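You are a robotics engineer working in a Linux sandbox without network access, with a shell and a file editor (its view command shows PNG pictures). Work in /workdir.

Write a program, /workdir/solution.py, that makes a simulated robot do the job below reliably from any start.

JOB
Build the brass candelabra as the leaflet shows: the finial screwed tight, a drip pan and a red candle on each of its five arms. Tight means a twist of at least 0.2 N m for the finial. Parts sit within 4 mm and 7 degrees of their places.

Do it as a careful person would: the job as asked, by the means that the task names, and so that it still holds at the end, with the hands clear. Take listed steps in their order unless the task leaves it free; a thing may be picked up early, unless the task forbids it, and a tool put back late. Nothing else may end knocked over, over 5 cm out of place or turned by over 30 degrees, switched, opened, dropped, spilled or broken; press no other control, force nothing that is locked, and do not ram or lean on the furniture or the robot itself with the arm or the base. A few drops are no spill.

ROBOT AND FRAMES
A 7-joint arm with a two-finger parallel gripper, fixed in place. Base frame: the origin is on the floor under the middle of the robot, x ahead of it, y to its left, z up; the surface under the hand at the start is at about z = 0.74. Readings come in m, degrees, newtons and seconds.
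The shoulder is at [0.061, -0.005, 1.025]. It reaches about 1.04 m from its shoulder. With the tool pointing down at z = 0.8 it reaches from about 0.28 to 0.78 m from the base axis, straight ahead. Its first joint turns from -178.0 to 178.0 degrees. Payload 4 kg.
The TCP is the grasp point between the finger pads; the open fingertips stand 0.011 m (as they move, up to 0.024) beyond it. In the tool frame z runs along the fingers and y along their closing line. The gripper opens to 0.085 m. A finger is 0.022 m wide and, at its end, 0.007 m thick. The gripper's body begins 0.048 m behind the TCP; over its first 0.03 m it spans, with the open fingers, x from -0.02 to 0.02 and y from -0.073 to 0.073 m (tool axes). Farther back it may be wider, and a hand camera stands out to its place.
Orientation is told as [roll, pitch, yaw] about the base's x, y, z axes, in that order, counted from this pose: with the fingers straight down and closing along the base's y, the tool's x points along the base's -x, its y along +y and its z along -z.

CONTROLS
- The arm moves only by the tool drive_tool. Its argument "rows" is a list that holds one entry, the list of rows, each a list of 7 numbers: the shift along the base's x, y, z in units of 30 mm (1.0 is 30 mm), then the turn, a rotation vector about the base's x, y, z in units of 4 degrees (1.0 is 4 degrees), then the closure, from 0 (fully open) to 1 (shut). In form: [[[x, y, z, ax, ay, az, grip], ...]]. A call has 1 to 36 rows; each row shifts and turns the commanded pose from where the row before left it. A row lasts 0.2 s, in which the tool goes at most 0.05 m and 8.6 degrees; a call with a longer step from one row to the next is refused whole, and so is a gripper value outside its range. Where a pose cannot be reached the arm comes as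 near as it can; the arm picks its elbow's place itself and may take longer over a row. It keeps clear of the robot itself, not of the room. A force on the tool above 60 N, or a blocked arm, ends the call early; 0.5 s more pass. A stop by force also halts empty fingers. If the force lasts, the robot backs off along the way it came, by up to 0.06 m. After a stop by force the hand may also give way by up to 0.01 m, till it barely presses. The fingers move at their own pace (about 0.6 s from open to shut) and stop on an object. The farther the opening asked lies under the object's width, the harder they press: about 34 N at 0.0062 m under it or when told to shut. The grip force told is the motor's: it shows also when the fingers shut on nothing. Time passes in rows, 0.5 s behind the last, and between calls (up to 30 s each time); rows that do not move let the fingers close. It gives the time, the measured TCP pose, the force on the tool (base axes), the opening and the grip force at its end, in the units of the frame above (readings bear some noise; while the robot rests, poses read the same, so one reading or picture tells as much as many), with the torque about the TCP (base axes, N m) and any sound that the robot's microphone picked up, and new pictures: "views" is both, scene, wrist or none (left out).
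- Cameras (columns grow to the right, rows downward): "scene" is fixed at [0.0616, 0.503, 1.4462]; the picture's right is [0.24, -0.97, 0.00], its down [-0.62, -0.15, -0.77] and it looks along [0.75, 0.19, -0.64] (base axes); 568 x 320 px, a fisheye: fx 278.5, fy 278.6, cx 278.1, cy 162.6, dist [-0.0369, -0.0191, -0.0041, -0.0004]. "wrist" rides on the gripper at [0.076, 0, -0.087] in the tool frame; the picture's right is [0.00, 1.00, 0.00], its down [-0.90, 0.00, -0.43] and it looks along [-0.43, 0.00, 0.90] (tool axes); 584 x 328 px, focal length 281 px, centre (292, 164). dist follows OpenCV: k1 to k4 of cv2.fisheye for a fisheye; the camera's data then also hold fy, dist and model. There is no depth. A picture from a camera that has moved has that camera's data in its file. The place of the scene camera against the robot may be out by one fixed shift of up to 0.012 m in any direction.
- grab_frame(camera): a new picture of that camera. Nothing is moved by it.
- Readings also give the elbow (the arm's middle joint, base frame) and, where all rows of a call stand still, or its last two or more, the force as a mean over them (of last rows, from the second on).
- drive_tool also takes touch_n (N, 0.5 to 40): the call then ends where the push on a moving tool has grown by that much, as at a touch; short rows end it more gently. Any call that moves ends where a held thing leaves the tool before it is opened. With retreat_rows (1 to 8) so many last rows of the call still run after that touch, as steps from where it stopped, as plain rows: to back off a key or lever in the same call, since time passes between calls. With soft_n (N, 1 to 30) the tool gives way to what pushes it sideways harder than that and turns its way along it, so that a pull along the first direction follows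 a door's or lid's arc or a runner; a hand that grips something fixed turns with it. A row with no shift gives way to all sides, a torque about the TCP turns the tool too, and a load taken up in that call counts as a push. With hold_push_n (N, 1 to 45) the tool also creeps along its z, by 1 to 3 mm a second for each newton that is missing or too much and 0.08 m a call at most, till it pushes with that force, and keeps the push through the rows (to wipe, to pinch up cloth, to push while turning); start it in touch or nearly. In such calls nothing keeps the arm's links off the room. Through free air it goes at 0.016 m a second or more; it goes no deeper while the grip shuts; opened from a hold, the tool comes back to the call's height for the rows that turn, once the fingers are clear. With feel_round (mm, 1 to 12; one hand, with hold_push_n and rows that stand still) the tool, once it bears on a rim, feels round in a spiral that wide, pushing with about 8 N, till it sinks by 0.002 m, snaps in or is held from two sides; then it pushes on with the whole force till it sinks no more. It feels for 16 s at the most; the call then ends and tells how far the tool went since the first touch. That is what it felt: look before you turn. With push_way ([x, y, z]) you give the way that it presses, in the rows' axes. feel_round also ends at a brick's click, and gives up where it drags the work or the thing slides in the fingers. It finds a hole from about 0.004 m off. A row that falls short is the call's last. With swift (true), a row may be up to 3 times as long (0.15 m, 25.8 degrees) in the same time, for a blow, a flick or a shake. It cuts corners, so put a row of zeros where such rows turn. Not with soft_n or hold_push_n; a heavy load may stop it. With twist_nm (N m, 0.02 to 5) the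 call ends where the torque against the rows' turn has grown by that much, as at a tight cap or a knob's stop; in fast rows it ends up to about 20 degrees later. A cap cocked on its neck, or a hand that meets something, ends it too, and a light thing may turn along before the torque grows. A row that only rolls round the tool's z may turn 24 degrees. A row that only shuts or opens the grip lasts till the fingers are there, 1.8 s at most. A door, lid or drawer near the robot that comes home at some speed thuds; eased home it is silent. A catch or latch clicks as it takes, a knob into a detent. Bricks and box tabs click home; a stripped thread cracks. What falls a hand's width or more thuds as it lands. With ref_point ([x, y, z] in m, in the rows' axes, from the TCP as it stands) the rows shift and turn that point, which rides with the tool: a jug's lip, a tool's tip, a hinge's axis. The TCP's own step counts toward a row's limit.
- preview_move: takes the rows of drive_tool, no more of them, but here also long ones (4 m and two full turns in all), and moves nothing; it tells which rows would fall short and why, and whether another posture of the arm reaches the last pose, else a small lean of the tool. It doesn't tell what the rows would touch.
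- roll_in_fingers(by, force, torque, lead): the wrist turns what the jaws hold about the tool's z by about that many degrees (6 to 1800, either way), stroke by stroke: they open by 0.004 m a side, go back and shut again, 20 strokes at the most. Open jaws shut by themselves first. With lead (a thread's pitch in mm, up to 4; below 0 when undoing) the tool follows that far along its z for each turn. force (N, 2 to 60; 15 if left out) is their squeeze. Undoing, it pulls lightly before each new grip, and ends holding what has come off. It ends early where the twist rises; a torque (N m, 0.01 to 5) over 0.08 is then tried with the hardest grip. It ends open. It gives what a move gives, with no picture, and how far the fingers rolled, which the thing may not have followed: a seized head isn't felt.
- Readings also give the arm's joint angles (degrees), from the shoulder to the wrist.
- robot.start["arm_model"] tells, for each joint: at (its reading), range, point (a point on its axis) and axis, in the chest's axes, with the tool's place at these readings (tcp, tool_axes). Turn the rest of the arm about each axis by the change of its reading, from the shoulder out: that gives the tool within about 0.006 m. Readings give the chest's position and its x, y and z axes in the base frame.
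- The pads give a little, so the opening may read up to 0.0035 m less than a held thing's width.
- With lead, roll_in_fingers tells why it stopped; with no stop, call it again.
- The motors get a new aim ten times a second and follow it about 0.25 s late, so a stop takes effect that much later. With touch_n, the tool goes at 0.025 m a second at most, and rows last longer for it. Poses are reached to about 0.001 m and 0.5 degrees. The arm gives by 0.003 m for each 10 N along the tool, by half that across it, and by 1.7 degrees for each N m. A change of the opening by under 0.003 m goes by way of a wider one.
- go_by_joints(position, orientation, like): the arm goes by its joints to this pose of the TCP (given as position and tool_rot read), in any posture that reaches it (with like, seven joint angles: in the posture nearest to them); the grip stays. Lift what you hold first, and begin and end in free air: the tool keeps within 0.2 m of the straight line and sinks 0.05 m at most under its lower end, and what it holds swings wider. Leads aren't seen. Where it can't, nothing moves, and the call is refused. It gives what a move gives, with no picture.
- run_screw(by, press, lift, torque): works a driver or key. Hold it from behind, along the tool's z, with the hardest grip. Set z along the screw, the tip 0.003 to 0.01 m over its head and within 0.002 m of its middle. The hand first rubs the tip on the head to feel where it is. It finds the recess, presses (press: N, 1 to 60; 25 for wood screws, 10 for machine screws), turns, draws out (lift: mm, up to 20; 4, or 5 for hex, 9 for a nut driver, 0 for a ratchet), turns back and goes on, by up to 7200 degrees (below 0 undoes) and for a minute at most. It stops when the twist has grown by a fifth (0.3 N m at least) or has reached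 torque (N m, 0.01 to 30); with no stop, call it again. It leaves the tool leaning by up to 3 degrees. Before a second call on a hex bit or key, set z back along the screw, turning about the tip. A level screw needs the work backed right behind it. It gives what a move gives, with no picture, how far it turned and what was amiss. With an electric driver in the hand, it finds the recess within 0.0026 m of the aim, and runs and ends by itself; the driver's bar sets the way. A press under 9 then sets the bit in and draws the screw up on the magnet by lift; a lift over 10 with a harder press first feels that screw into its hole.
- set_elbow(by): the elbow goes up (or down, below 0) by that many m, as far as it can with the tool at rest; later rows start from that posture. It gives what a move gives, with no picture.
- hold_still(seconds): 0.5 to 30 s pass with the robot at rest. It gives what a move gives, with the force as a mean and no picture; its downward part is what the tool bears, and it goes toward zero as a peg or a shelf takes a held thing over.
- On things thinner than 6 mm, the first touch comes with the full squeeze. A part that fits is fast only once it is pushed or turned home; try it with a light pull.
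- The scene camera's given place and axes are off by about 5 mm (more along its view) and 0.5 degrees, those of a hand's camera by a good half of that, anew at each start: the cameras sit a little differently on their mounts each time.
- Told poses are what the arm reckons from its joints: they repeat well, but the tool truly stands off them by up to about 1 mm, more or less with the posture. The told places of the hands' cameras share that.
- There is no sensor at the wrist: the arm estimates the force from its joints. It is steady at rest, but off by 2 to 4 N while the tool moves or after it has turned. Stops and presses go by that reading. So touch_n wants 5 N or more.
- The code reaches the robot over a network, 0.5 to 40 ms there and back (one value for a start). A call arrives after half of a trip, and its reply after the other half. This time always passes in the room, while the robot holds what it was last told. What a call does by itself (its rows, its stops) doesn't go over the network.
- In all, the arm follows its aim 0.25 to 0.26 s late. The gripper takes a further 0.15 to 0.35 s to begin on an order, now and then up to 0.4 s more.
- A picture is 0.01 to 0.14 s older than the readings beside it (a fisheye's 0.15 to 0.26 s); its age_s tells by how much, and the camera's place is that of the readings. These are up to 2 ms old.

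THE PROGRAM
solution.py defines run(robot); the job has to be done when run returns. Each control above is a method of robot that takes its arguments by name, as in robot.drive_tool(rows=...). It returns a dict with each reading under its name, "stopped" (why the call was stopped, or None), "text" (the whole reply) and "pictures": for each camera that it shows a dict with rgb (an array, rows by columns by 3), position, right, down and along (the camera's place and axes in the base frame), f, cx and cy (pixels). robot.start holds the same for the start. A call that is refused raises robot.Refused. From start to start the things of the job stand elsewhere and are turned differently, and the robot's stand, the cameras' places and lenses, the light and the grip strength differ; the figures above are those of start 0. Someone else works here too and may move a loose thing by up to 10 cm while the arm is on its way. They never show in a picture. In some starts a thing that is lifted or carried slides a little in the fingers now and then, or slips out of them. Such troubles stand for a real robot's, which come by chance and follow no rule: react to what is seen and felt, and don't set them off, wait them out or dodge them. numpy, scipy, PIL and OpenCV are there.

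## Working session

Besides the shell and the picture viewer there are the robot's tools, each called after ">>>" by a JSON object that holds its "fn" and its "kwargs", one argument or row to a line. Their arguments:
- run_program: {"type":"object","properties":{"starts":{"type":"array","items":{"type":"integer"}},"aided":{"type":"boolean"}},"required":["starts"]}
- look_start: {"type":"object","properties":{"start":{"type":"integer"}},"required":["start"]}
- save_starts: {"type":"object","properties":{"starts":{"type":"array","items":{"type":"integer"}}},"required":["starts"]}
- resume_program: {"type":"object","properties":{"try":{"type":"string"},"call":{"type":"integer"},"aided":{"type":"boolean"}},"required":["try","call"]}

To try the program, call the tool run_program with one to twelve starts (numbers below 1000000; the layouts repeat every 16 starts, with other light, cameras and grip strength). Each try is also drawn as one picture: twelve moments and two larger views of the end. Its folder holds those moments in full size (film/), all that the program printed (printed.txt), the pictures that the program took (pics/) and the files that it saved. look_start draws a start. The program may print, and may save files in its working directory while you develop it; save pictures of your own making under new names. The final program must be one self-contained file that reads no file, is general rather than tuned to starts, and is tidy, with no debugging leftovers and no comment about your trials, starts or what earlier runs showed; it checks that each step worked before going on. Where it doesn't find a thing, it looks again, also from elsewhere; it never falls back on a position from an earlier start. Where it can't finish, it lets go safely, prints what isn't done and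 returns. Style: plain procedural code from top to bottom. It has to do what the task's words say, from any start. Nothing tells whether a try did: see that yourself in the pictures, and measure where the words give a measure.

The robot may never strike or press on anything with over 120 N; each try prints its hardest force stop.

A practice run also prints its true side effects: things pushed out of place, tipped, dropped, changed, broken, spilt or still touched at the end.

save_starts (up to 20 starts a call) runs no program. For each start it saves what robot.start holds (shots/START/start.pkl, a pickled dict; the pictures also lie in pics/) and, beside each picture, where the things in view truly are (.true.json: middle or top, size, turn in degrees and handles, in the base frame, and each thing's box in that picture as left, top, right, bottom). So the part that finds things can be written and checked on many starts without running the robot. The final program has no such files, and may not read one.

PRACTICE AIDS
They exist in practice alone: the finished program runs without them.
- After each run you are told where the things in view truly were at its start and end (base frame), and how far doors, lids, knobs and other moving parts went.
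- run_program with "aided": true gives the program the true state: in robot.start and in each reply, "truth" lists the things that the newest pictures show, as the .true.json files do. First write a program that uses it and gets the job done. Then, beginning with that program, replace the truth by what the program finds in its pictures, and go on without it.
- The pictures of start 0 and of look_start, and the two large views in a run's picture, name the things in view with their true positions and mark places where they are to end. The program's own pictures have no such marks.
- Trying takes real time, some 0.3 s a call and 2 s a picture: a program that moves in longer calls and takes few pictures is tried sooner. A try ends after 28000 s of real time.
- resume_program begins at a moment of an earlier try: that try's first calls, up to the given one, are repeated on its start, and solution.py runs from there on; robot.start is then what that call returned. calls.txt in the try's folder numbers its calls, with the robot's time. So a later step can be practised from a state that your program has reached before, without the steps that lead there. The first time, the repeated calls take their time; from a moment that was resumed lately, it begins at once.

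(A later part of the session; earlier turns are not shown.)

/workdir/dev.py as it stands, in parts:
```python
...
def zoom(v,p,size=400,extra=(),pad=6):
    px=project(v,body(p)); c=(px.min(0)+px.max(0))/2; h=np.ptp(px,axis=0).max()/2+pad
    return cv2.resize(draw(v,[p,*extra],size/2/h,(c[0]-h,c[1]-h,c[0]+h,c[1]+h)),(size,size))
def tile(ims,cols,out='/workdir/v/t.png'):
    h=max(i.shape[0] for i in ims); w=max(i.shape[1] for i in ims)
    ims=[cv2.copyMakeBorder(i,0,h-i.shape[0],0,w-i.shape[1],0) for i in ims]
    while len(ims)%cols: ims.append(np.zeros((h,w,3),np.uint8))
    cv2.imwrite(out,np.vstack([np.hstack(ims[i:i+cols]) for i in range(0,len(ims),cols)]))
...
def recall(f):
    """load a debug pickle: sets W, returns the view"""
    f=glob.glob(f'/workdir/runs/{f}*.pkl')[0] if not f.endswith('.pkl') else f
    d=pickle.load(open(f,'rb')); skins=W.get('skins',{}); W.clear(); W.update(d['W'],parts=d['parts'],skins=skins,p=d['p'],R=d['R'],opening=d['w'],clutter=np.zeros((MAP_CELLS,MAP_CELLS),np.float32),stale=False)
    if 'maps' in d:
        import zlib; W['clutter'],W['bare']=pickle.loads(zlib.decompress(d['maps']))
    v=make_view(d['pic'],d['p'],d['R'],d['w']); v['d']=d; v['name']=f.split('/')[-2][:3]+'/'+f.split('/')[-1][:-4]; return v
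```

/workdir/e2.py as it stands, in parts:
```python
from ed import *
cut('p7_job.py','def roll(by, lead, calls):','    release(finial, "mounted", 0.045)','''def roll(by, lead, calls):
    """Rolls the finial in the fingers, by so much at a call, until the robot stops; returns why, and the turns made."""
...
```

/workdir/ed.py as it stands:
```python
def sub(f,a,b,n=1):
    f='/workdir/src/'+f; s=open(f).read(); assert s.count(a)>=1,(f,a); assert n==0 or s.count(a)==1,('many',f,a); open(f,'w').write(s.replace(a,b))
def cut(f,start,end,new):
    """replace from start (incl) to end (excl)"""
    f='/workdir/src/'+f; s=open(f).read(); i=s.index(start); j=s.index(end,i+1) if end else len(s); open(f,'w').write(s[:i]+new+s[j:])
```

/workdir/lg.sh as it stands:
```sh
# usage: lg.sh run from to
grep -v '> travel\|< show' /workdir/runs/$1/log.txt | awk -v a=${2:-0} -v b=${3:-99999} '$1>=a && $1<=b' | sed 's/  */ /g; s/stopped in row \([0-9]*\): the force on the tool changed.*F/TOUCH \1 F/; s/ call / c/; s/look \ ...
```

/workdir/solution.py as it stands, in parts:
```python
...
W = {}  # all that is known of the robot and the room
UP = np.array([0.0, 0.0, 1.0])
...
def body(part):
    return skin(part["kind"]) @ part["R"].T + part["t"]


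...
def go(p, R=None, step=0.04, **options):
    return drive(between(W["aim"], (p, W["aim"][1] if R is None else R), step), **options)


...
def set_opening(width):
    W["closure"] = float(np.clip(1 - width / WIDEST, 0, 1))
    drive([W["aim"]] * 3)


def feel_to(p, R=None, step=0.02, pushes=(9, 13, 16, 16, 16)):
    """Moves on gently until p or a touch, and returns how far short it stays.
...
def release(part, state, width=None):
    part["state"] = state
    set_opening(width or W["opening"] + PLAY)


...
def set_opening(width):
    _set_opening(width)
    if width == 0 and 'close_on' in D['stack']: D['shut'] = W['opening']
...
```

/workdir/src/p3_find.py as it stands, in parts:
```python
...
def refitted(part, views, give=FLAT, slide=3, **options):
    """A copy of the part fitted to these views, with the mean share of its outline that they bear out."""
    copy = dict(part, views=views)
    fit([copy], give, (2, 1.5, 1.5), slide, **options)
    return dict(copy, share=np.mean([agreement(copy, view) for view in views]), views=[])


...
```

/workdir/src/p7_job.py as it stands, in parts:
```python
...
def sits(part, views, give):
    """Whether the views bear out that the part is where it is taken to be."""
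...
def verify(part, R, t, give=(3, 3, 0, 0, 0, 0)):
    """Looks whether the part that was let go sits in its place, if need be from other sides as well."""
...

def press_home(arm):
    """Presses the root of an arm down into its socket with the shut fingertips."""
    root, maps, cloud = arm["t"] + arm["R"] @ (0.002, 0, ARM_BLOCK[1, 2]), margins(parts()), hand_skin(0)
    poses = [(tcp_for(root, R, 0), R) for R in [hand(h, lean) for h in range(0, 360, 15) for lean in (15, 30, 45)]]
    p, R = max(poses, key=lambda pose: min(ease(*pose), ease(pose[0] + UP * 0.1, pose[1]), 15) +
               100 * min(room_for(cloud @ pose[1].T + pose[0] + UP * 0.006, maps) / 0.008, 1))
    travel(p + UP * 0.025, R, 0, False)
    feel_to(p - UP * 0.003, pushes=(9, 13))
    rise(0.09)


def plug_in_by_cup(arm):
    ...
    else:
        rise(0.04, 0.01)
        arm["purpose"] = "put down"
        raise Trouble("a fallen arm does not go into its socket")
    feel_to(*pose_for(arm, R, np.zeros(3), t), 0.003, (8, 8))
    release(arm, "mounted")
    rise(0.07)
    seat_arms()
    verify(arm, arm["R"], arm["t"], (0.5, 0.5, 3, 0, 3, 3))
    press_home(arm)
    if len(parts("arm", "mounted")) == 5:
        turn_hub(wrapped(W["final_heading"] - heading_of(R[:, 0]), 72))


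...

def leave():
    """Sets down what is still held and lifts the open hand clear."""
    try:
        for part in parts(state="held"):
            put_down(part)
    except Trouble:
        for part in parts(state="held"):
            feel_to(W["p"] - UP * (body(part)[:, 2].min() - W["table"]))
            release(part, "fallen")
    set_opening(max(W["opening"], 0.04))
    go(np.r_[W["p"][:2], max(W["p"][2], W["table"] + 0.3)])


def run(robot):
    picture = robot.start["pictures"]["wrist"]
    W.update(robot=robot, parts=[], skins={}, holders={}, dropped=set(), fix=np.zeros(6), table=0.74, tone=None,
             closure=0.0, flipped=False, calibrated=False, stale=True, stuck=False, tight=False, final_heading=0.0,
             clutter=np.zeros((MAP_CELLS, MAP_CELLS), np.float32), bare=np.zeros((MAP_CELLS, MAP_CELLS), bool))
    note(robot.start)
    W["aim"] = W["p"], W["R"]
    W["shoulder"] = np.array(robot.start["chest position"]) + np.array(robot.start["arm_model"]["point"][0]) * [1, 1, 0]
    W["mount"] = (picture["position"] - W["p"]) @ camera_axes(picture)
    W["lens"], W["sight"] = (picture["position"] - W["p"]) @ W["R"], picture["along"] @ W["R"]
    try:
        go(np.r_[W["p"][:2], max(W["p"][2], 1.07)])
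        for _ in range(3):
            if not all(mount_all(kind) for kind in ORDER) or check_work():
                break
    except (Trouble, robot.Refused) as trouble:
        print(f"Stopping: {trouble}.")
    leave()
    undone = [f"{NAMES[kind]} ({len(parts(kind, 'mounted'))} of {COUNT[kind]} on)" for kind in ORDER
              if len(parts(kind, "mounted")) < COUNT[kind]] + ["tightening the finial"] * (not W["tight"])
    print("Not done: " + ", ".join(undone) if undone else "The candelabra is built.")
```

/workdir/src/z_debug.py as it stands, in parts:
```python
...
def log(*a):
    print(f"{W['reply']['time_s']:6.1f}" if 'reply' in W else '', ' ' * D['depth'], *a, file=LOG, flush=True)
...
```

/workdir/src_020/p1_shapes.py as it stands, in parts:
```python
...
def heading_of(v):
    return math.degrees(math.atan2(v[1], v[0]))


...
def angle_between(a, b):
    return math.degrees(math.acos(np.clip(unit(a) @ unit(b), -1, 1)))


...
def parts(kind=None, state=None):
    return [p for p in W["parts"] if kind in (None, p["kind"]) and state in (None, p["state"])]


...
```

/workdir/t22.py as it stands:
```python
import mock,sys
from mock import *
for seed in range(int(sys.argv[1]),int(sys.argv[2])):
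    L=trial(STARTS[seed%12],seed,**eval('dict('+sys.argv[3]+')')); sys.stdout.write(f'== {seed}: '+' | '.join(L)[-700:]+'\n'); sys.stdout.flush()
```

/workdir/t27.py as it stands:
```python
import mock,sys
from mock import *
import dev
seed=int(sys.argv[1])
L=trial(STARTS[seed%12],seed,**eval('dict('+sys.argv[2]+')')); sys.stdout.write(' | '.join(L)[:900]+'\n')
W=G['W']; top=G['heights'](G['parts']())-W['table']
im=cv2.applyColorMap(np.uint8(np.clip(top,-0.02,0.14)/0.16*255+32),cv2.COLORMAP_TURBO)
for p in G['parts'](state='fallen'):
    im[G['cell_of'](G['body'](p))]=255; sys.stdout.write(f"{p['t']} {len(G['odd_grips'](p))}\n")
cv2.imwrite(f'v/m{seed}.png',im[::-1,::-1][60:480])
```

```bash
cd /workdir && sh lg.sh 021_start3 1309 1480 190 | grep "sits\|!!\|inspect\|tumbled" | cut -c1-150; echo; sh lg.sh 021_start4 500 1800 190 | grep "sits\|!!\|< inspect\|see_peg\|plan_odd\|plan_sock\|press_home\|study_hold\|by_cup\|STAGED\|heard" | cut -c1-170; grep -h -A8 "> press_home" runs/021_start*/log.txt | grep "feel_to\|press_home" | sed 's/  */ /g' | cut -c1-100
```

```text
1309.6 < sits False arm [0.27] err [-3.1 89.3 2.8] tilt 2.1/2 yaw 37.7/-34.0
1338.5 < sits False arm [0.56, 0.55, 0.42] err [-3.1 89.3 2.8] tilt 2.1/2 yaw 37.7/-34.0
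1338.5 !! verify the arm is not in its place w 0.0852 shut 0.0268
1394.1 > inspect [arm] [424.2 618.7 854.8]
1438.8 < find_tumbled arm merit 0.84 err [-3.4 90.4 -0.4] tilt 1.3/2 yaw 37.3/-34.0
1438.8 < find_tumbled arm merit 0.32 err [ 33.3 112.2 -32.3] tilt 152.8/2 yaw 22.2/-34.0
1438.8 < inspect True arm mounted [342. 555.6 852.9] err [-3.4 90.4 -0.4] tilt 1.3/2 yaw 37.3/-34.0
1438.8 > inspect [arm] [359.3 727.3 762.7]

 539.8 < inspect True arm fallen [320.7 635.4 748.5] err [ 0.5 -0.6 -0.3] tilt 99.5/99 yaw 132.0/132.0
 598.8 < inspect True arm fallen [179. 699. 754.3] err [-43.5 8.9 -4.6] tilt 82.7/99 yaw -10.3/132.0
 598.8 < plan_odd_grip p [239.7 672.9 790.9] R h101/l10 pivot [ 87.6 0. -33.7] width 0.0095 purpose put down worth -0.5543 flipped False way [ 0. 0. 1000.]
 598.8 < plan_odd_grip p [239.7 672.9 790.9] R h101/l10 pivot [ 87.6 0. -33.7] width 0.0095 purpose put down worth -0.5543 flipped False way [ 0. 0. 1000.]
 630.8 !! close_on the fingers did not get hold of the arm w 0.0248 shut 0.0
 718.3 < inspect True arm fallen [313.9 623.5 750. ] err [ 1.1 -0.6 0.7] tilt 100.8/101 yaw 121.8/122.0
 772.3 < inspect True arm fallen [184. 703.6 753.9] err [-40.5 12.7 -4.8] tilt 82.8/101 yaw -16.4/122.0
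 772.3 < plan_odd_grip p [240.9 675.3 792.3] R h91/l9 pivot [ 87.6 0. -33.7] width 0.0095 purpose put down worth -0.5132 flipped False way [ 0. 0. 1000.]
 772.3 < plan_odd_grip p [240.9 675.3 792.3] R h91/l9 pivot [ 87.6 0. -33.7] width 0.0095 purpose put down worth -0.5132 flipped False way [ 0. 0. 1000.]
 807.2 !! close_on the fingers did not get hold of the arm w 0.0248 shut 0.0
 894.9 < inspect True arm fallen [304.2 615.1 759.1] err [ 0.5 -0.9 -0.3] tilt 88.2/88 yaw 113.9/114.0
 952.3 < inspect True arm fallen [186.1 705.1 756.3] err [-36.4 14.9 -7. ] tilt 81.0/88 yaw -18.9/114.0
 952.3 < plan_odd_grip p [255.9 648.3 783.1] R h-10/l35 pivot [ 46.1 0. -25.1] width 0.0095 purpose put down worth -1.396 flipped False way [ 0. 0. 1000.]
 952.3 < plan_odd_grip p [255.9 648.3 783.1] R h-10/l35 pivot [ 46.1 0. -25.1] width 0.0095 purpose put down worth -1.396 flipped False way [ 0. 0. 1000.]
1008.2 < study_hold 0.28 err [-1.6 1. 1.4] tilt 101.0/99 yaw -87.2/-90.0 hold [31.3 25.3 49.1] w 0.0083 sag 169
1059.0 < inspect True arm fallen [ 34.9 686.1 748.8] err [-0.9 0.7 -0.2] tilt 75.7/75 yaw -89.6/-90.0
1059.0 < plan_odd_grip p [294. 688.2 775. ] R h74/l21 pivot [103.7 0. 23. ] width 0.0266 purpose put down worth 4.262 flipped False way [ 161.9 -323.4 932.3]
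1095.9 < study_hold 0.81 err [ 44.1 -150.5 42.3] tilt 82.8/75 yaw 117.8/-90.0 hold [-27. -98.9 41.4] w 0.0257 sag -132
1139.9 < inspect True arm fallen [106.9 422.1 746.6] err [ 43.9 -152.4 0.1] tilt 83.7/75 yaw 117.4/-90.0
1189.7 < study_hold 0.83 err [-0.6 -0.5 0.5] tilt 0.9/1 yaw 42.6/43.0 hold [-15.3 0.3 22.7] w 0.0121 sag 0
1222.5 < sits True arm [0.65] err [ 0. -0.8 2.5] tilt 3.1/5 yaw -29.0/-29.0
1239.5 < study_hold 0.84 err [-0.4 -0.1 0.6] tilt 3.1/3 yaw 43.0/43.0 hold [-15.8 0.4 22.6] w 0.0121 sag 0
1270.5 < sits True arm [0.47] err [-2.5 -2.5 2.7] tilt 2.6/4 yaw -29.0/-27.0
1270.5 < plan_odd_grip p [ 6.4 583.1 776. ] R h179/l28 pivot [103.7 0. 23. ] width 0.0266 purpose put down worth 14.52 flipped False way [ 0. 0. 1000.]
1270.5 < plan_odd_grip p [ 6.4 583.1 776. ] R h179/l28 pivot [103.7 0. 23. ] width 0.0266 purpose put down worth 14.52 flipped False way [ 0. 0. 1000.]
1270.5 < plan_socket [114,False]
1317.7 > plug_in_by_cup arm
1326.1 < study_hold 0.68 err [-0.6 -0.9 2. ] tilt 3.2/3 yaw 116.9/117.0 hold [-11.3 103.3 35.8] w 0.0269 sag -173
1337.2 < see_peg depth -11.1 share 0.66 err [-0.4 0. 2.2] tilt 2.8/3 yaw 117.2/117.0
1342.4 < see_peg depth -3.2 share 0.58 err [-0.2 -1.1 1.8] tilt 2.9/3 yaw 115.5/116.0
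1348.7 < see_peg depth 7.3 share 0.58 err [ 0.1 -0.6 2.1] tilt 3.5/3 yaw 116.1/116.0
1353.5 < sits True arm [0.49] err [ 0.2 -1.3 3.2] tilt 1.9/1 yaw 114.1/114.0
1353.5 > press_home arm
1360.3 < plan_odd_grip p [ 33.7 499.8 780.3] R h208/l18 pivot [103.7 0. 23. ] width 0.0266 purpose put down worth 13.34 flipped False way [ 0. 0. 1000.]
1360.3 < plan_socket [18,False]
1409.4 > plug_in_by_cup arm
1418.3 < study_hold 0.34 err [36.3 62.3 65.4] tilt 1.9/1 yaw 20.9/-51.0 hold [ -14.5 -103.1 42.1] w 0.026 sag -168
1426.9 < see_peg depth -12.8 share 0.39 err [ 73.9 -50.5 36.6] tilt 2.7/1 yaw 20.8/93.0
1431.1 < see_peg depth -3.0 share 0.36 err [ 74.7 -48.7 24.9] tilt 0.8/1 yaw 21.7/93.0
1438.6 < see_peg depth 1.9 share 0.38 err [ 74.1 -45.7 18.8] tilt 1.4/2 yaw 24.6/93.0
1440.5 < see_peg depth -11.4 share 0.43 err [ 75.6 -46.9 32.7] tilt 0.8/1 yaw 22.8/93.0
1443.6 < see_peg depth -2.2 share 0.31 err [ 75.8 -47.6 23.5] tilt 0.8/1 yaw 22.3/93.0
1451.1 < see_peg depth 2.5 share 0.38 err [ 73.9 -45.7 18.1] tilt 1.3/2 yaw 24.2/93.0
1454.2 < see_peg depth -11.0 share 0.36 err [ 76. -46.5 32.4] tilt 0.5/1 yaw 23.5/93.0
1458.3 < see_peg depth -1.1 share 0.33 err [ 76.2 -46.7 23. ] tilt 0.5/1 yaw 21.8/93.0
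1465.7 < see_peg depth 2.9 share 0.39 err [ 74.4 -45. 17.6] tilt 1.5/2 yaw 24.7/93.0
1467.4 !! plug_in_by_cup a fallen arm does not go into its socket w 0.026 shut 0.0269
1478.2 < study_hold 0.25 err [-259.9 34.9 -49.4] tilt 79.1/2 yaw -91.9/165.0 hold [ -14.3 -103.2 43. ] w 0.026 sag -172
1515.8 < inspect True arm fallen [ 34.5 647.8 748.8] err [-258.5 35.9 -93.4] tilt 75.5/2 yaw -94.2/165.0
1515.8 < plan_odd_grip p [ 56.2 543.1 775.7] R h-3/l28 pivot [103.7 0. 23. ] width 0.0266 purpose put down worth 14.52 flipped False way [ 0. 0. 1000.]
1515.8 < plan_socket [18,False]
1581.1 > plug_in_by_cup arm
1587.8 < study_hold 0.44 err [40.5 59.2 62.7] tilt 1.3/1 yaw 18.0/-55.0 hold [ -11.7 -102.7 36.6] w 0.0264 sag -168
1599.5 < see_peg depth -14.4 share 0.47 err [28.2 85.7 34.9] tilt 1.6/1 yaw 17.6/-55.0
1602.6 < see_peg depth -3.4 share 0.50 err [ 72.9 -53.2 24.3] tilt 1.0/1 yaw 18.9/89.0
1610.0 < see_peg depth 0.4 share 0.44 err [ 72.4 -51.9 19.2] tilt 2.3/2 yaw 20.0/90.0
1617.5 < see_peg depth -13.0 share 0.35 err [ 71.8 -50.6 34.1] tilt 0.9/1 yaw 19.6/90.0
1620.5 < see_peg depth -3.8 share 0.39 err [ 72.4 -52.8 24.2] tilt 1.1/1 yaw 19.4/90.0
1627.9 < see_peg depth -0.8 share 0.38 err [ 73.8 -53.9 18.1] tilt 5.3/2 yaw 18.8/90.0
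1632.0 < see_peg depth -10.9 share 0.33 err [ 73.4 -52.5 31.4] tilt 1.6/1 yaw 18.9/90.0
1634.0 < see_peg depth -2.2 share 0.41 err [ 74.3 -53.7 21.5] tilt 2.2/1 yaw 18.1/90.0
1640.3 < see_peg depth 6.8 share 0.40 err [ 73.6 -53.5 11.5] tilt 2.7/1 yaw 17.8/90.0
1645.1 < sits True arm [0.14] err [ 72.4 -53.8 -0.7] tilt 3.0/1 yaw 18.1/90.0
1645.1 > press_home arm
1715.3 < study_hold 0.72 err [ 0.4 -0.2 0.2] tilt 0.2/0 yaw -123.9/-141.0 hold [-2.3 0.3 25.1] w 0.0485
1729.1 < sits True cover [0.65] err [ 0.3 0.3 -0.6] tilt 0.0/0 yaw -123.9/-141.0
 928.1 > press_home arm
 934.1 < feel_to miss [-0.4 -0.3 2.4] F [0.3, -0.6, 3.6]
1038.8 > press_home arm
1045.7 < feel_to miss [0.2 0.1 3.5] F [-0.1, -1.8, 6.6]
1061.7 < feel_to miss [-0.4 1. 0.2] F [-1.2, -0.8, 0.8]
 969.9 > press_home arm
 977.5 < feel_to miss [ 0.3 -0.5 2.6] F [1.5, -1.9, 4.4]
1078.1 > press_home arm
1083.6 < feel_to miss [-0. 0.5 3.8] F [-0.1, -2.7, 7.4]
1093.3 < feel_to miss [ 0. -0.5 -0.5] F [-0.1, -1.3, 0.5]
1152.0 > press_home arm
1158.4 < feel_to miss [-0.5 0.1 2.8] F [-0.9, -1.9, 4.1]
1253.2 > press_home arm
1258.7 < feel_to miss [-0.4 -0. 3.4] F [-0.5, -0.7, 6.1]
1353.5 > press_home arm
1359.2 < feel_to miss [0.2 0.3 2.6] F [-0.5, -0.5, 6.0]
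1645.1 > press_home arm
1651.6 < feel_to miss [-0. 0. 0.1] F [-0.1, 0.5, -1.1]
1664.9 < feel_to miss [ 0.3 0.2 -0.3] F [-1.4, -0.8, -0.5]
1079.1 > press_home arm
1085.3 < feel_to miss [0.1 0.4 3.1] F [1.1, 1.2, 5.0]
1180.7 > press_home arm
1187.2 < feel_to miss [0.4 0.1 3.8] F [1.9, 0.2, 5.1]
```

```bash
cd /workdir && python - <<'E'
from ed import *
sub('p7_job.py','''    verify(arm, arm["R"], arm["t"], (0.5, 0.5, 3, 0, 3, 3))
    press_home(arm)
''','''    press_home(arm)
    verify(arm, arm["R"], arm["t"], (0.5, 0.5, 0.5, 0, 1, 3))
''')
E
awk '$1>=1306 && $1<=1339' runs/021_start3/log.txt | grep look | cut -c1-60; cat > /tmp/a.py <<'E'
import sys; sys.path.insert(0,'/workdir')
from dev import *
import re
L=[l for l in open('runs/021_start3/log.txt') if ' look ' in l and 1306<float(l.split()[0])<1339]
V=[recall('021_start3/'+re.search(r'look (\d+)',l).group(1)) for l in L]
arm=min(parts('arm','mounted'),key=lambda a:abs(heading_of(a['R'][:,0])-37))
for give in ((0.5,0.5,3,0,3,3),(0.5,0.5,0.5,0,1,3)):
    for vs in (V[:1],V[1:]):
        s=refitted(arm,vs,give,5); print(give,len(vs),(s['t']-arm['t'])*1000,s['share'],angle_between(s['R'][:,2],arm['R'][:,2]),sits(arm,vs,give))
tile([zoom(v,arm,350) for v in V],4)
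E
python /tmp/a.py; sed -n '/^def fit/,$p' src/p2_vision.py
```

```text
1309.6    look 129_plug_in_by_cup_verify call 597 q [ 30  67
1309.6    > look_round [424.7 616.8 872.3] 3
1324.9     look 130_verify_look_round call 602 q [  96   37 
1330.0     look 131_verify_look_round call 605 q [ 51  57 -4
1338.5     look 132_verify_look_round call 609 q [ 22  56 -1
(0.5, 0.5, 3, 0, 3, 3) 1 [ 1.18  0.32 -5.12] 0.7616279069767442 0.8595989442520524 False
(0.5, 0.5, 3, 0, 3, 3) 3 [ 0.37  1.26 -5.35] 0.6354889307692612 1.3429901574251881 False
(0.5, 0.5, 0.5, 0, 1, 3) 1 [ 1.69  0.23 -0.19] 0.6416184971098265 0.06942532624991422 True
(0.5, 0.5, 0.5, 0, 1, 3) 3 [-0.03  1.4  -2.11] 0.5961981057811436 0.1816822410877688 True
def fit(group, give, reaches=(3, 2, 1.5, 1.5), slide=0, axes=np.eye(3), pivot=None, camera=False):
    """Moves each part of the group until its outline lies on the edges of its views.

    give is how readily it moves: mm along and degrees about axes. With camera, the camera's mount and the
    table's height are fitted too.
    """
    spread = np.tile(np.r_[np.array(give[:3]) / 1000, np.radians(give[3:])], len(group))
    spread = np.r_[spread, np.array([0.01] * 3 + [0.015] * 3 + [0.00015]) * camera] + 1e-7
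    x = np.zeros(len(spread))
    first = [(p["R"], p["t"], p["t"] if pivot is None else pivot) for p in group]
    fix, table = W["fix"], W["table"]
    for reach in reaches:
        pairs = [(k, v, match(p, v, reach, slide)) for k, p in enumerate(group) for v in p["views"]]
        for scale in (max(slide, reach) / 2, max(slide / 4, reach / 3), reach / 3):
            H, b = np.diag(spread ** -2.0), -x / spread ** 2
            for k, view, m in pairs:
                X = m["points"] @ group[k]["R"].T + group[k]["t"]
                q = (X - view["c"]) @ view["A"]
                miss = ((project(view, X) - m["edge"]) * m["normal"]).sum(1)
                seen = view["f"] / q[:, 2:] * np.c_[m["normal"], -(m["normal"] * q[:, :2] / q[:, 2:]).sum(1)]
                g = seen @ view["A"].T
                J = np.c_[g @ axes, np.cross(X - first[k][2], g) @ axes, -seen, -np.cross(q, seen), g[:, 2]]
                weighted = J.T / (1 + (miss / scale) ** 2)
                index = np.r_[6 * k:6 * k + 6, -7:0]
                H[np.ix_(index, index)] += weighted @ J
                b[index] -= weighted @ miss
            x += spread * np.linalg.solve(H * np.outer(spread, spread), b * spread)
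            for k, (R, t, centre) in enumerate(first):
                turn = turned(axes @ x[6 * k + 3:6 * k + 6])
                group[k]["R"] = turn @ R
                group[k]["t"] = centre + turn @ (t - centre) + axes @ x[6 * k:6 * k + 3] + UP * x[-1]
            if camera:
                W["fix"], W["table"] = fix + x[-7:-1], table + x[-1]
                for _, view, _ in pairs:
                    aim_camera(view)
        slide = 0


def scan(kind, R, spots, views):
    """How well the part, turned by R, stands out in the views at each of these spots."""
    total, sight = np.zeros((2, len(spots)))
    cells = np.unique(np.floor(spots[:, :2] / 0.06), axis=0, return_inverse=True)[1].ravel()
    for view in views:
        for cell in np.unique(cells):
            chosen = cells == cell
            points, _, normal, bounds = sketch(new_part(kind, spots[chosen].mean(0), R), view)
            if kind == "foot":
                bounds &= points[:, 2] < 0.03
            keep = np.flatnonzero(bounds)[::max(1, bounds.sum() // 50)]
            score, count = contrast(kind, view, project(view, spots[chosen, None] + points[keep] @ R.T), normal[keep])
            total[chosen] += score / max(len(keep), 1)
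            sight[chosen] += count / max(len(keep), 1)
    return total / np.maximum(sight, min(0.7 * len(views), 1.5))


def likely_spots(kind, R, height, centre, radius, views):
    """Places round centre at which the views show the part's stuff where its body would be."""
    grid = np.mgrid[-radius:radius:0.003, -radius:radius:0.003].reshape(2, -1).T
    spots = np.c_[grid[gap(grid, (0, 0)) < radius] + centre[:2], np.full((gap(grid, (0, 0)) < radius).sum(), height)]
    shape = SHAPES[kind]
    r, z = (0.04, 0.015) if kind == "foot" else (0.02, 0.002) if kind == "pan" else \
        (0.4 * shape["profile"][:, 0].max(), 0.55 * shape["profile"][:, 1].max())
    probes = (np.array([(r, 0, z), (-r, 0, z), (0, r, z), (0, -r, z)]) + shape["centre"]) @ R.T
    hits, count = np.zeros((2, len(spots)))
    for view in views:
        pixels = project(view, spots[:, None] + probes)
        clear = sample(view["clear"], pixels, cv2.INTER_NEAREST)
        hits += (sample(stuff(kind, view), pixels) * clear).sum(1)
        count += clear.sum(1)
    return spots[hits > 0.6 * np.maximum(count, 3)]


def candidates(kind, R, height, centre, radius, views, most):
    """The best places for a part so turned, as new parts with their score."""
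    spots = likely_spots(kind, R, height, centre, radius, views)
    score, found = scan(kind, R, spots, views) if len(spots) else np.zeros(0), []
    while len(found) < most and len(score) and score.max() > 0.25:
        best = score.argmax()
        found.append(dict(new_part(kind, spots[best], R), score=score[best], views=list(views)))
        score[gap(spots, spots[best]) < 0.015] = 0
    return found
```

View /workdir/v/t.png

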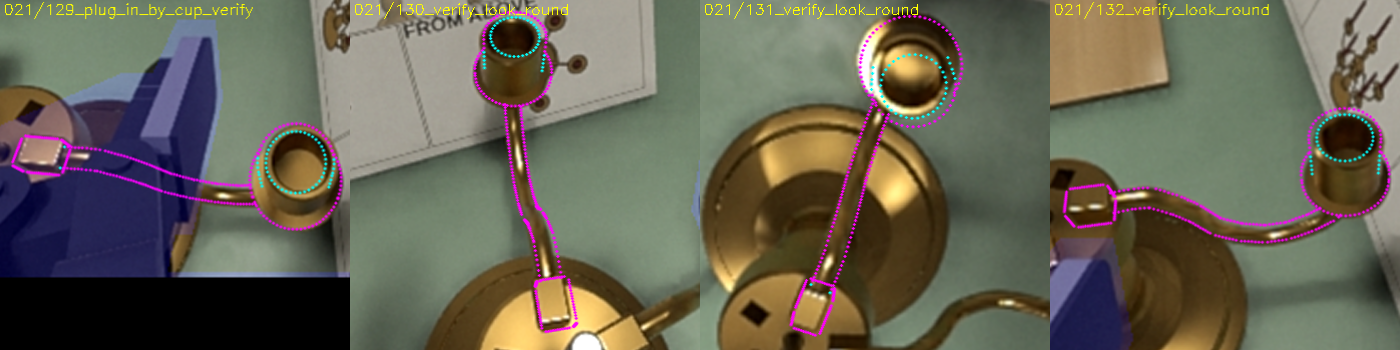

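```bash
cd /workdir && cat src/p1_shapes.py; sed -n '1,/^def match/p' src/p2_vision.py
```

```text
"""Builds the five-arm brass candelabra, guided by the wrist camera.

Lengths are in metres and angles in degrees; the shapes of the parts are written in millimetres.
A part is a dict with its kind, its pose (R, t) in the base frame and its state: loose, fallen, held or mounted.
"""
import itertools
import math

import cv2
import numpy as np
from scipy.spatial import cKDTree
from scipy.spatial.transform import Rotation

W = {}  # all that is known of the robot and the room
UP = np.array([0.0, 0.0, 1.0])
TOOL_DOWN = np.diag([-1.0, 1.0, -1.0])


# ---------------------------------------------------------------- small geometry

def unit(v):
    return v / (np.linalg.norm(v, axis=-1, keepdims=True) + 1e-12)


def spin(heading, droop=0.0):
    """Axes turned to a heading, with their x dipped by droop."""
    return Rotation.from_euler("yz", [droop, heading], degrees=True).as_matrix()


def turned(vector):
    return Rotation.from_rotvec(vector).as_matrix()


def heading_of(v):
    return math.degrees(math.atan2(v[1], v[0]))


def wrapped(angle, period=360.0):
    return (angle + period / 2) % period - period / 2


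def angle_between(a, b):
    return math.degrees(math.acos(np.clip(unit(a) @ unit(b), -1, 1)))


def gap(a, b):
    """Distance in plan."""
    return np.linalg.norm((np.asarray(a)[..., :2] - np.asarray(b)[..., :2]), axis=-1)


def corners(low, high):
    return np.array(np.meshgrid(*zip(low, high))).reshape(3, -1).T


def ramp(x, low, high):
    return np.clip((x - low) / (high - low), 0, 1)


# ---------------------------------------------------------------- the parts

def lathe(profile, creases=(), x=0.0):
    """A turned body from its (radius, height) outline; creases are corners that show as lines."""
    p = np.array(profile, float) / 1000
    grid = np.zeros((int(p[:, 1].max() * 4000) + 3, int(p[:, 0].max() * 4000) + 3), np.uint8)
    cv2.fillPoly(grid, [np.round(p * 4000 * 16).astype(np.int32)], 1, shift=4)
    grid = cv2.erode(grid, np.ones((3, 3), np.uint8))
    return dict(profile=p, grid=grid, creases=creases, centre=np.array([x / 1000, 0, 0]))


def socket_lines():
    lines = []
    for k in range(5):
        ring = np.array([(14, -4.1, 22), (24, -4.1, 22), (24, 4.1, 22), (14, 4.1, 22)]) @ spin(72 * k).T / 1000
        lines += [(ring[i - 1], ring[i]) for i in range(4)]
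    return np.array(lines)


ARM_TUBE = np.array([(10.1, 0, 5.8), (19.2, 0, 6.9), (26, 0, 6.2), (33.9, 0, -2.2), (39.6, 0, -10.9),
                     (46.1, 0, -25.1), (55.3, 0, -33.9), (65.9, 0, -38.8), (76.2, 0, -38.9), (87.6, 0, -33.7),
                     (97.1, 0, -26.3), (102.9, 0, -14.4), (103.7, 0, -2)]) / 1000
ARM_BLOCK = np.array([(-5, -5.6, 0), (10.2, 5.6, 11.2)]) / 1000
ARM_PEG = np.array([(-5.4, -3.75, -19.6), (4, 3.75, 0)]) / 1000
PEG_TIP = np.array([-0.0007, 0, -0.0196])
CUP = [(0, 2.8), (17.8, 2.8), (17.8, 6.1), (13.3, 6.1), (13.3, 31.2), (10.4, 31.2), (10.4, 9), (0, 9)]
SHAPES = {
    "foot": lathe([(0, 0), (67.9, 0), (67.9, 5.1), (57.4, 12.5), (21.7, 23.4), (15, 30), (15, 36), (4, 36),
                   (4, 191), (3, 194), (0, 194)]),
    "thick": lathe([(4.2, 0), (14.9, 0), (18.5, 3.4), (19.9, 10.7), (20.8, 18), (19.7, 23.2), (16.2, 30.4),
                    (12.7, 37.1), (11.1, 41.7), (11.1, 46.7), (12.9, 51.8), (17, 54.9), (4.2, 54.9)], [12]),
    "hub": dict(lathe([(4.2, 0), (28.8, 0), (30.8, 2), (30.8, 19.8), (28.8, 22), (4.2, 22)], [5]),
                lines=socket_lines()),
    "cover": lathe([(4.2, 0), (25.8, 0), (25.8, 7.9), (25.4, 8.8), (17, 10.2), (8, 11), (4.2, 11)], [6]),
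    "slim": lathe([(4.2, 0), (13.9, 0), (10.9, 3.7), (8.8, 8.9), (9.1, 15), (10.8, 20.9), (12.5, 24.6),
                   (12.8, 32.4), (11.9, 39), (10, 44.8), (4.2, 45)], [9, 10]),
    "finial": lathe([(0, 0), (13, 0), (13.3, 13.4), (11.2, 18.7), (7.8, 22.7), (9.5, 28.4), (0.4, 41), (0, 41)], [2]),
    "pan": lathe([(14.2, 0), (26.6, 0), (28.1, 10.3), (26.3, 10.3), (24.8, 3), (14.2, 1.4)], [2, 3]),
    "candle": lathe([(0, 0), (9.5, 0), (9.5, 22), (8.15, 98.5), (2, 110), (0, 110)]),
    "arm": dict(lathe(CUP, [5], 103.7), tube=ARM_TUBE, boxes=[ARM_BLOCK]),
    "free arm": dict(lathe(CUP, [5], 103.7), tube=ARM_TUBE, boxes=[ARM_BLOCK, ARM_PEG]),
    "cup": lathe(CUP, [5]),
}
TUBE_RADIUS = 0.00395


def new_part(kind, t, R=np.eye(3)):
    """A loose part; hidden is the stretch of its height that does not show, as of a candle in its block."""
    hidden = (-1, 0.03) if kind == "candle" and R[2, 2] > 0.9 else (0, 0)
    return dict(kind=kind, t=np.array(t, float), R=R, state="loose", hidden=hidden, views=[])


def parts(kind=None, state=None):
    return [p for p in W["parts"] if kind in (None, p["kind"]) and state in (None, p["state"])]


def others(part):
    return [p for p in parts() if p is not part]


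def the(kind):
    return parts(kind)[0]


def solid(shape, points):
    """Which points lie in the shape's body."""
    q = points - shape["centre"]
    grid = shape["grid"]
    i = np.round(q[..., 2] * 4000).astype(int)
    j = np.round(np.hypot(q[..., 0], q[..., 1]) * 4000).astype(int)
    inside = (i > 0) & (grid[np.clip(i, 0, grid.shape[0] - 1), np.minimum(j, grid.shape[1] - 1)] > 0)
    for low, high in shape.get("boxes", ()):
        inside |= ((points > low + 3e-4) & (points < high - 3e-4)).all(-1)
    return inside


def along_line(a, b, step):
    count = max(1, round(np.linalg.norm(b - a) / step))
    return a + (b - a) * ((np.arange(count) + 0.5) / count)[:, None]


def lathe_edges(shape, eye, step):
    """Contours of a turned body: a list of (points, tangent, outward)."""
    p, eye, found = shape["profile"], eye - shape["centre"], []
    side = np.roll(p, -1, 0) - p
    normal = unit(np.stack([side[:, 1], -side[:, 0]], 1))
    away, nearest = max(math.hypot(eye[0], eye[1]), 1e-6), math.atan2(eye[1], eye[0])
    for i, (r, z) in enumerate(p):
        if r > 0 and side[i - 1, 0] * side[i, 1] > side[i - 1, 1] * side[i, 0]:
            a = np.linspace(-math.pi, math.pi, max(14, int(2 * math.pi * r / step)), endpoint=False)
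            before, after = [n[0] * (away * np.cos(a) - r) + n[1] * (eye[2] - z) > 0 for n in normal[[i - 1, i]]]
            a = nearest + a[(before != after) | (before & after & (i in shape["creases"]))]
            out = np.stack([np.cos(a), np.sin(a), 0 * a], 1)
            n = normal[i - 1] + normal[i]
            found.append((out * r + UP * z, np.cross(UP, out), out * n[0] + UP * n[1]))
        cosine = (r - normal[i, 1] * (eye[2] - z) / normal[i, 0]) / away if normal[i, 0] > 0.05 else 2
        if abs(cosine) < 1:
            for a in (nearest + math.acos(cosine), nearest - math.acos(cosine)):
                plane = np.array([[math.cos(a), math.sin(a), 0], UP])
                slant = np.linalg.norm(np.cross(unit(side[i] @ plane), unit(eye - (p[i] + side[i] / 2) @ plane)))
                points = along_line(p[i], p[i] + side[i], step / max(slant, 0.05))
                found.append((points @ plane, side[i] @ plane, normal[i] @ plane))
    return [(points + shape["centre"], tangent, outward) for points, tangent, outward in found]


def box_edges(box, eye, step):
    found = []
    for axis in range(3):
        i, j = (axis + 1) % 3, (axis + 2) % 3
        for a, b in ((0, 0), (0, 1), (1, 0), (1, 1)):
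            ends, outward = box.copy(), np.zeros(3)
            ends[:, i], ends[:, j] = box[a, i], box[b, j]
            outward[[i, j]] = 2 * a - 1, 2 * b - 1
            front = (eye - ends[0]) * outward > 0
            if front[i] != front[j]:
                found.append((along_line(*ends, step / 2)[1:-1], ends[1] - ends[0], outward))
    return found


def outline(shape, eye, step):
    """The edges that show from eye (shape's axes): points, tangents, outward directions, and which bound it."""
    found = lathe_edges(shape, eye, step)
    if "tube" in shape:
        found += [edge for box in shape["boxes"] for edge in box_edges(box, eye, step)]
        for a, b in zip(shape["tube"], shape["tube"][1:]):
            for outward in unit(np.cross(b - a, eye - a)) * np.array([[1], [-1]]):
                found.append((along_line(a, b, step) + outward * TUBE_RADIUS, b - a, outward))
    for a, b in shape.get("lines", ()):
        found.append((along_line(0.85 * a + 0.15 * b, 0.15 * a + 0.85 * b, step / 2), b - a, np.cross(b - a, UP)))
    points, tangent, outward = [np.vstack([np.broadcast_to(f[k], f[0].shape) for f in found]) for k in range(3)]
    tangent, outward, ray = unit(tangent), unit(outward), unit(eye - points)
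    depth = np.arange(0.0008, min(0.11, 2.2 * shape["profile"].max()), 0.001)[None, :, None]
    keep = ~solid(shape, points[:, None] + ray[:, None] * depth).any(1)
    points, tangent, outward, ray = points[keep], tangent[keep], outward[keep], ray[keep]
    across = unit(np.cross(tangent, ray))
    across *= np.sign((across * outward).sum(1, keepdims=True))
    bounds = ~solid(shape, (points + across * step / 2)[:, None] - ray[:, None] * depth).any(1)
    return points, tangent, outward, bounds


def block(low, high):
    """Points over the faces of a box."""
    grid = np.meshgrid(*[np.linspace(a, b, 2 + int((b - a) / 0.007)) for a, b in zip(low, high)])
    points = np.array(grid).reshape(3, -1).T
    return points[(np.isclose(points, low) | np.isclose(points, high)).any(1)]


def skin(kind):
    """Points all over a part, in its own axes."""
    if kind not in W["skins"]:
        shape, found = SHAPES[kind], []
        p = shape["profile"]
        for r, z in np.vstack([p] + [along_line(a, b, 0.005) for a, b in zip(p, p[1:]) if gap(a, b) > 0.007]):
            a = np.linspace(0, 2 * math.pi, max(4, int(r * 1200)), endpoint=False)
            found.append(np.stack([r * np.cos(a), r * np.sin(a), z + 0 * a], 1) + shape["centre"])
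        if kind == "arm":
            tube = np.vstack([along_line(a, b, 0.005) for a, b in zip(ARM_TUBE, ARM_TUBE[1:])])
            found += [block(*ARM_BLOCK), block(*ARM_PEG)]
            found += [tube + TUBE_RADIUS * d for d in np.vstack([np.eye(3), -np.eye(3)])]
        W["skins"][kind] = np.vstack(found)
    return W["skins"][kind]


def middle_of(kind):
    """The middle of a part's turned body, in its own axes."""
    z = SHAPES[kind]["profile"][:, 1]
    return SHAPES[kind]["centre"] + UP * (z.min() + z.max()) / 2


def body(part):
    return skin(part["kind"]) @ part["R"].T + part["t"]


def distance_to(part, things):
    """How near the part comes to the nearest of these things."""
    tree = cKDTree(body(part))
    return min([tree.query(body(thing))[0].min() for thing in things], default=np.inf)


# ---------------------------------------------------------------- pictures

def fingertip(opening):
    """How far the fingertips stand beyond the TCP."""
    return math.sqrt(0.05715 ** 2 - (opening / 2 - 0.00543) ** 2) - 0.0325


def aim_camera(view):
    """Places the view's camera by the TCP and the calibrated mount."""
    view["A"] = view["told"] @ turned(W["fix"][3:])
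    view["c"] = view["tcp"] + view["told"] @ (W["mount"] + W["fix"][:3])


def camera_axes(picture):
    u, _, vt = np.linalg.svd(np.stack([picture["right"], picture["down"], picture["along"]], 1))
    return u @ vt


def project(view, points):
    q = (points - view["c"]) @ view["A"]
    return q[..., :2] / np.maximum(q[..., 2:], 1e-3) * view["f"] + view["middle"]


def sample(image, pixels, how=cv2.INTER_LINEAR):
    flat = pixels.reshape(-1, 2).astype(np.float32)
    padded = np.zeros((len(flat) // 1000 + 1, 1000, 2), np.float32)
    padded.reshape(-1, 2)[:len(flat)] = flat
    values = cv2.remap(image, padded, None, how, borderMode=cv2.BORDER_CONSTANT)
    return values.reshape(-1, *image.shape[2:])[:len(flat)].reshape(pixels.shape[:-1] + image.shape[2:])


def paint_hull(mask, view, points, value):
    pixels = np.clip(project(view, points), -3000, 3000)
    cv2.fillConvexPoly(mask, cv2.convexHull(np.round(pixels).astype(np.int32)), value)


def make_view(picture, tcp, R, opening):
    """A wrist picture with its camera, maps of what each pixel is made of, and what the fingers leave clear."""
    rgb = picture["rgb"].astype(np.float32)
    view = dict(rgb=rgb, told=camera_axes(picture), tcp=tcp, f=picture["f"],
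                middle=np.array([picture["cx"], picture["cy"]]) - 0.5)
    aim_camera(view)
    logs = np.log(cv2.GaussianBlur(rgb, (0, 0), 0.7) + 6)
    tone = np.dstack([logs[..., 0] - logs[..., 1], logs[..., 1] - logs[..., 2], logs[..., 1]])
    if W["tone"] is None:
        green = (tone[..., 0] < -0.03) & (tone[..., 1] > 0.05) & (tone[..., 2] > 3.9)
        W["tone"] = np.median(tone[green], 0) if green.mean() > 0.05 else None
    table_tone = np.float32([-0.11, 0.17, 5.0]) if W["tone"] is None else W["tone"]
    red, yellow, light = (tone - table_tone).transpose(2, 0, 1)
    golden = ramp(yellow, 0.2, 0.4) * ramp(red, 0.8, 0.65)
    view["brass"] = np.maximum(golden, ramp(light, 0.33, 0.47))
    view["wax"] = ramp(red - yellow, 0.5, 0.85)
    view["table"] = np.uint8((red < 0.075) & (abs(yellow) < 0.13) & (light > -1.0) & (light < 0.35))
    view["paper"] = np.uint8((abs(red - 0.14) < 0.06) & (abs(yellow + 0.09) < 0.08) & (light > -0.3))
    bright = cv2.GaussianBlur(np.log(rgb + 12), (0, 0), 1.0)
    view["slope"] = [cv2.Sobel(bright, cv2.CV_32F, dx, 1 - dx, scale=1 / 8) for dx in (1, 0)]
    clear = np.zeros(rgb.shape[:2], np.float32)
    clear[3:-3, 3:-3] = 1
    y, z = opening / 2, fingertip(opening)
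    for side in (1, -1):
        pad = corners((-0.012, y - 0.0005, z - 0.04), (0.012, y + 0.009, z + 0.001))
        link = corners((-0.014, y + 0.004, z - 0.04), (0.014, y + 0.014, z - 0.024))
        knuckle = corners((-0.02, y + 0.004, z - 0.075), (0.02, y + 0.031, z - 0.052))
        for points in (pad, np.vstack([link, knuckle])):
            paint_hull(clear, view, points * [1, side, 1] @ R.T + tcp, 0)
    view["clear"] = clear
    return view


def sketch(part, view):
    """Where a part's edges fall in a view: points in the part's axes, pixels, outward normals, which bound it."""
    free = part["kind"] == "arm" and part["state"] in ("held", "fallen")
    shape, R, t = SHAPES["free arm" if free else part["kind"]], part["R"], part["t"]
    eye = (view["c"] - t) @ R
    step = max(0.0012, 2 * np.linalg.norm(eye - shape["centre"]) / view["f"])
    edges = outline(shape, eye, step)
    shown = (edges[0][:, 2] <= part["hidden"][0]) | (edges[0][:, 2] >= part["hidden"][1])
    points, tangent, outward, bounds = [e[shown] for e in edges]
    pixels, ahead, out = [project(view, (points + 1e-4 * d) @ R.T + t) for d in (0, tangent, outward)]
    normal = unit((ahead - pixels)[:, ::-1] * [1, -1])
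    normal *= np.where(((out - pixels) * normal).sum(1, keepdims=True) < 0, -1, 1)
    return points, pixels, normal, bounds


def stuff(kind, view):
    return view["wax" if kind == "candle" else "brass"]


def contrast(kind, view, pixels, normal):
    """Sums along outlines: how much more of the part's stuff lies inside than outside, and the points in sight."""
    clear = sample(view["clear"], pixels, cv2.INTER_NEAREST)
    step = sample(stuff(kind, view), pixels - 2 * normal) - sample(stuff(kind, view), pixels + 2 * normal)
    return (step * clear).sum(-1), clear.sum(-1)


def sharpness(view, pixels, normal):
    """Sums along outlines: how plainly an edge of any colours runs there, and the points in sight."""
    clear = sample(view["clear"], pixels, cv2.INTER_NEAREST)
    dx, dy = [sample(image, pixels) for image in view["slope"]]
    across = np.linalg.norm(dx * normal[:, :1] + dy * normal[:, 1:], axis=-1)
    along = np.linalg.norm(dx * normal[:, 1:] - dy * normal[:, :1], axis=-1)
    return (np.tanh(np.maximum(across - along, 0) / 0.1) * clear).sum(-1), clear.sum(-1)


def nearest_edges(view, pixels, normal, reach):
    """Offsets along the normals to the colour edges next to these pixels, and which of them are real."""
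    s = np.arange(-reach - 1, reach + 1.01, 0.25)
    line = pixels[:, None] + normal[:, None] * s[None, :, None]
    beside = (normal[:, ::-1] * [1, -1])[:, None]
    colour = sum(sample(view["rgb"], line + k * beside, cv2.INTER_CUBIC) for k in (-1, 0, 1)) / 3
    change, s = colour[:, 6:] - colour[:, :-6], s[3:-3]
    grey = change.mean(2, keepdims=True)
    strength = np.sqrt(grey[..., 0] ** 2 + 3 * ((change - grey) ** 2).sum(2))
    rows = np.arange(len(pixels))
    j = np.clip((strength * np.exp(-0.5 * (s / reach) ** 2)).argmax(1), 1, len(s) - 2)
    for _ in range(4):
        j = np.clip(j - 1 + strength[rows[:, None], j[:, None] + [-1, 0, 1]].argmax(1), 1, len(s) - 2)
    a, b, c = [strength[rows, j + k] for k in (-1, 0, 1)]
    offset = s[j] + 0.25 * np.clip(0.5 * (a - c) / np.minimum(a - 2 * b + c, -1e-6), -1, 1)
    return offset, (b > 10) & (b >= a) & (b >= c)


def match(part, view, reach, slide=0):
```

```bash
cd /workdir && python - <<'E'
from ed import *
cut('p7_job.py','def leave():','def run(robot):','''def lower(part):
    """Lets go of the held part where it is, once it touches down."""
    feel_to(W["p"] - UP * (body(part)[:, 2].min() - W["table"]))
    release(part, "fallen")


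def leave():
    """Sets down what is still held and lifts the open hand clear."""
    for set_down in (put_down, lower):
        try:
            for part in parts(state="held"):
                set_down(part)
        except Trouble as trouble:
            print(f"Setback: {trouble}.")
    set_opening(max(W["opening"], 0.04))
    go(np.r_[W["p"][:2], max(W["p"][2], W["table"] + 0.3)])


''')
E
python lint.py | tail -1; (timeout 400 python t22.py 10 13 "slip=dict(arm=.15,pan=.1,candle=.1),slide=.1" > /tmp/a.txt 2>&1 & timeout 400 python t22.py 13 16 "slip=dict(arm=.15,finial=.3,cover=.3),slide=.1" > /tmp/b.txt 2>&1; wait); cat /tmp/a.txt /tmp/b.txt | rev | cut -c1-170 | rev; sh mk.sh final; cp solution.py final_022.py; rm -rf src_022; cp -r src src_022
```

```text
long [] 2218
2217 solution.py
bash: rev: command not found
bash: rev: command not found
```

```bash
cd /workdir && cat /tmp/a.txt /tmp/b.txt | python -c "
import sys
for l in sys.stdin: print(l.rstrip()[-170:])"
```

```text
fingers. | pick_oddly | put candle tilt 0 at [0.43 0.33 0.74] lean 42 flip True | slide candle 14 | >> The candelabra is built. | sim 491 cpu 30 unreach 0 [] awkward 0 []
urn_hub | pick_oddly | plug_in_by_cup | turn_hub | slide slim 19 | slide pan 6 | slide candle -18 | >> The candelabra is built. | sim 552 cpu 68 unreach 0 [] awkward 0 []
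k: there was no room to grip the candle. | >> Setback: there was no room to grip the candle. | >> Not done: candles (4 of 5 on) | sim 417 cpu 22 unreach 0 [] awkward 0 []
rs. | drop finial tilt 0 at [0.1  0.5  0.74] | >> Setback: the finial slipped out of the fingers. | >> The candelabra is built. | sim 697 cpu 59 unreach 0 [] awkward 0 []
19 0.44 0.74] | >> Setback: the finial slipped out of the fingers. | slide finial -1 | pick_oddly | >> The candelabra is built. | sim 431 cpu 40 unreach 0 [] awkward 0 []
 room to grip the finial. | >> Not done: finial (0 of 1 on), drip pans (0 of 5 on), candles (0 of 5 on), tightening the finial | sim 426 cpu 277 unreach 0 [] awkward 0 []
```

```bash
cd /workdir && (python t27.py 12 "slip=dict(arm=.15,pan=.1,candle=.1),slide=.1" > /tmp/a.txt & timeout 560 python t27.py 15 "slip=dict(arm=.15,finial=.3,cover=.3),slide=.1" > /tmp/b.txt; wait); cut -c1-900 /tmp/a.txt /tmp/b.txt; python -c "
import cv2,numpy as np; cv2.imwrite('v/t.png',cv2.resize(np.hstack([cv2.imread('v/m12.png')[20:370,60:450],cv2.imread('v/m15.png')[20:370,60:450]]),None,fx=1.7,fy=1.7,interpolation=0))"
```

```text
put pan tilt 0 at [0.11 0.49 0.74] lean 20 flip False | slide arm -69 | level_arm | drop candle tilt 91 at [0.64 0.39 0.75] | >> Setback: the candle slipped out of the fingers. | >> Setback: there was no room to grip the candle. | >> Setback: there was no room to grip the candle. | >> Setback: there was no room to grip the candle. | >> Setback: there was no room to grip the candle. | >> Setback: there was no room to grip the candle. | >> Setback: there was no room to grip the candle. | >> Not done: candles (4 of 5 on) | sim 417 cpu 32 unreach 0 [] awkward 0 []
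[0.64 0.39 0.75] 0
put finial tilt 0 at [0.11 0.49 0.74] lean 0 flip False | drop arm tilt 97 at [0.29 0.66 0.76] | >> Setback: the arm slipped out of the fingers. | pick_oddly | drop arm tilt 97 at [0.19 0.46 0.76] | >> Setback: the arm slipped out of the fingers. | pick_oddly | slide arm -51 | put arm tilt 105 at [0.05 0.5  0.76] lean 60 flip False | pick_oddly | put arm tilt 80 at [0.05 0.5  0.76] lean 10 flip False | turn_hub | pick_oddly | plug_in_by_cup | turn_hub | drop finial tilt 100 at [0.29 0.47 0.76] | >> Setback: the finial slipped out of the fingers. | >> Setback: there was no room to grip the finial. | >> Setback: there was no room to grip the finial. | >> Setback: there was no room to grip the finial. | >> Setback: there was no room to grip the finial. | >> Setback: there was no room to grip the finial. | >> Not done: finial (0 of 1 on), drip pans (0 of 5 on), candles (0 of 5 on), tightenin
[0.29 0.47 0.76] 145
```

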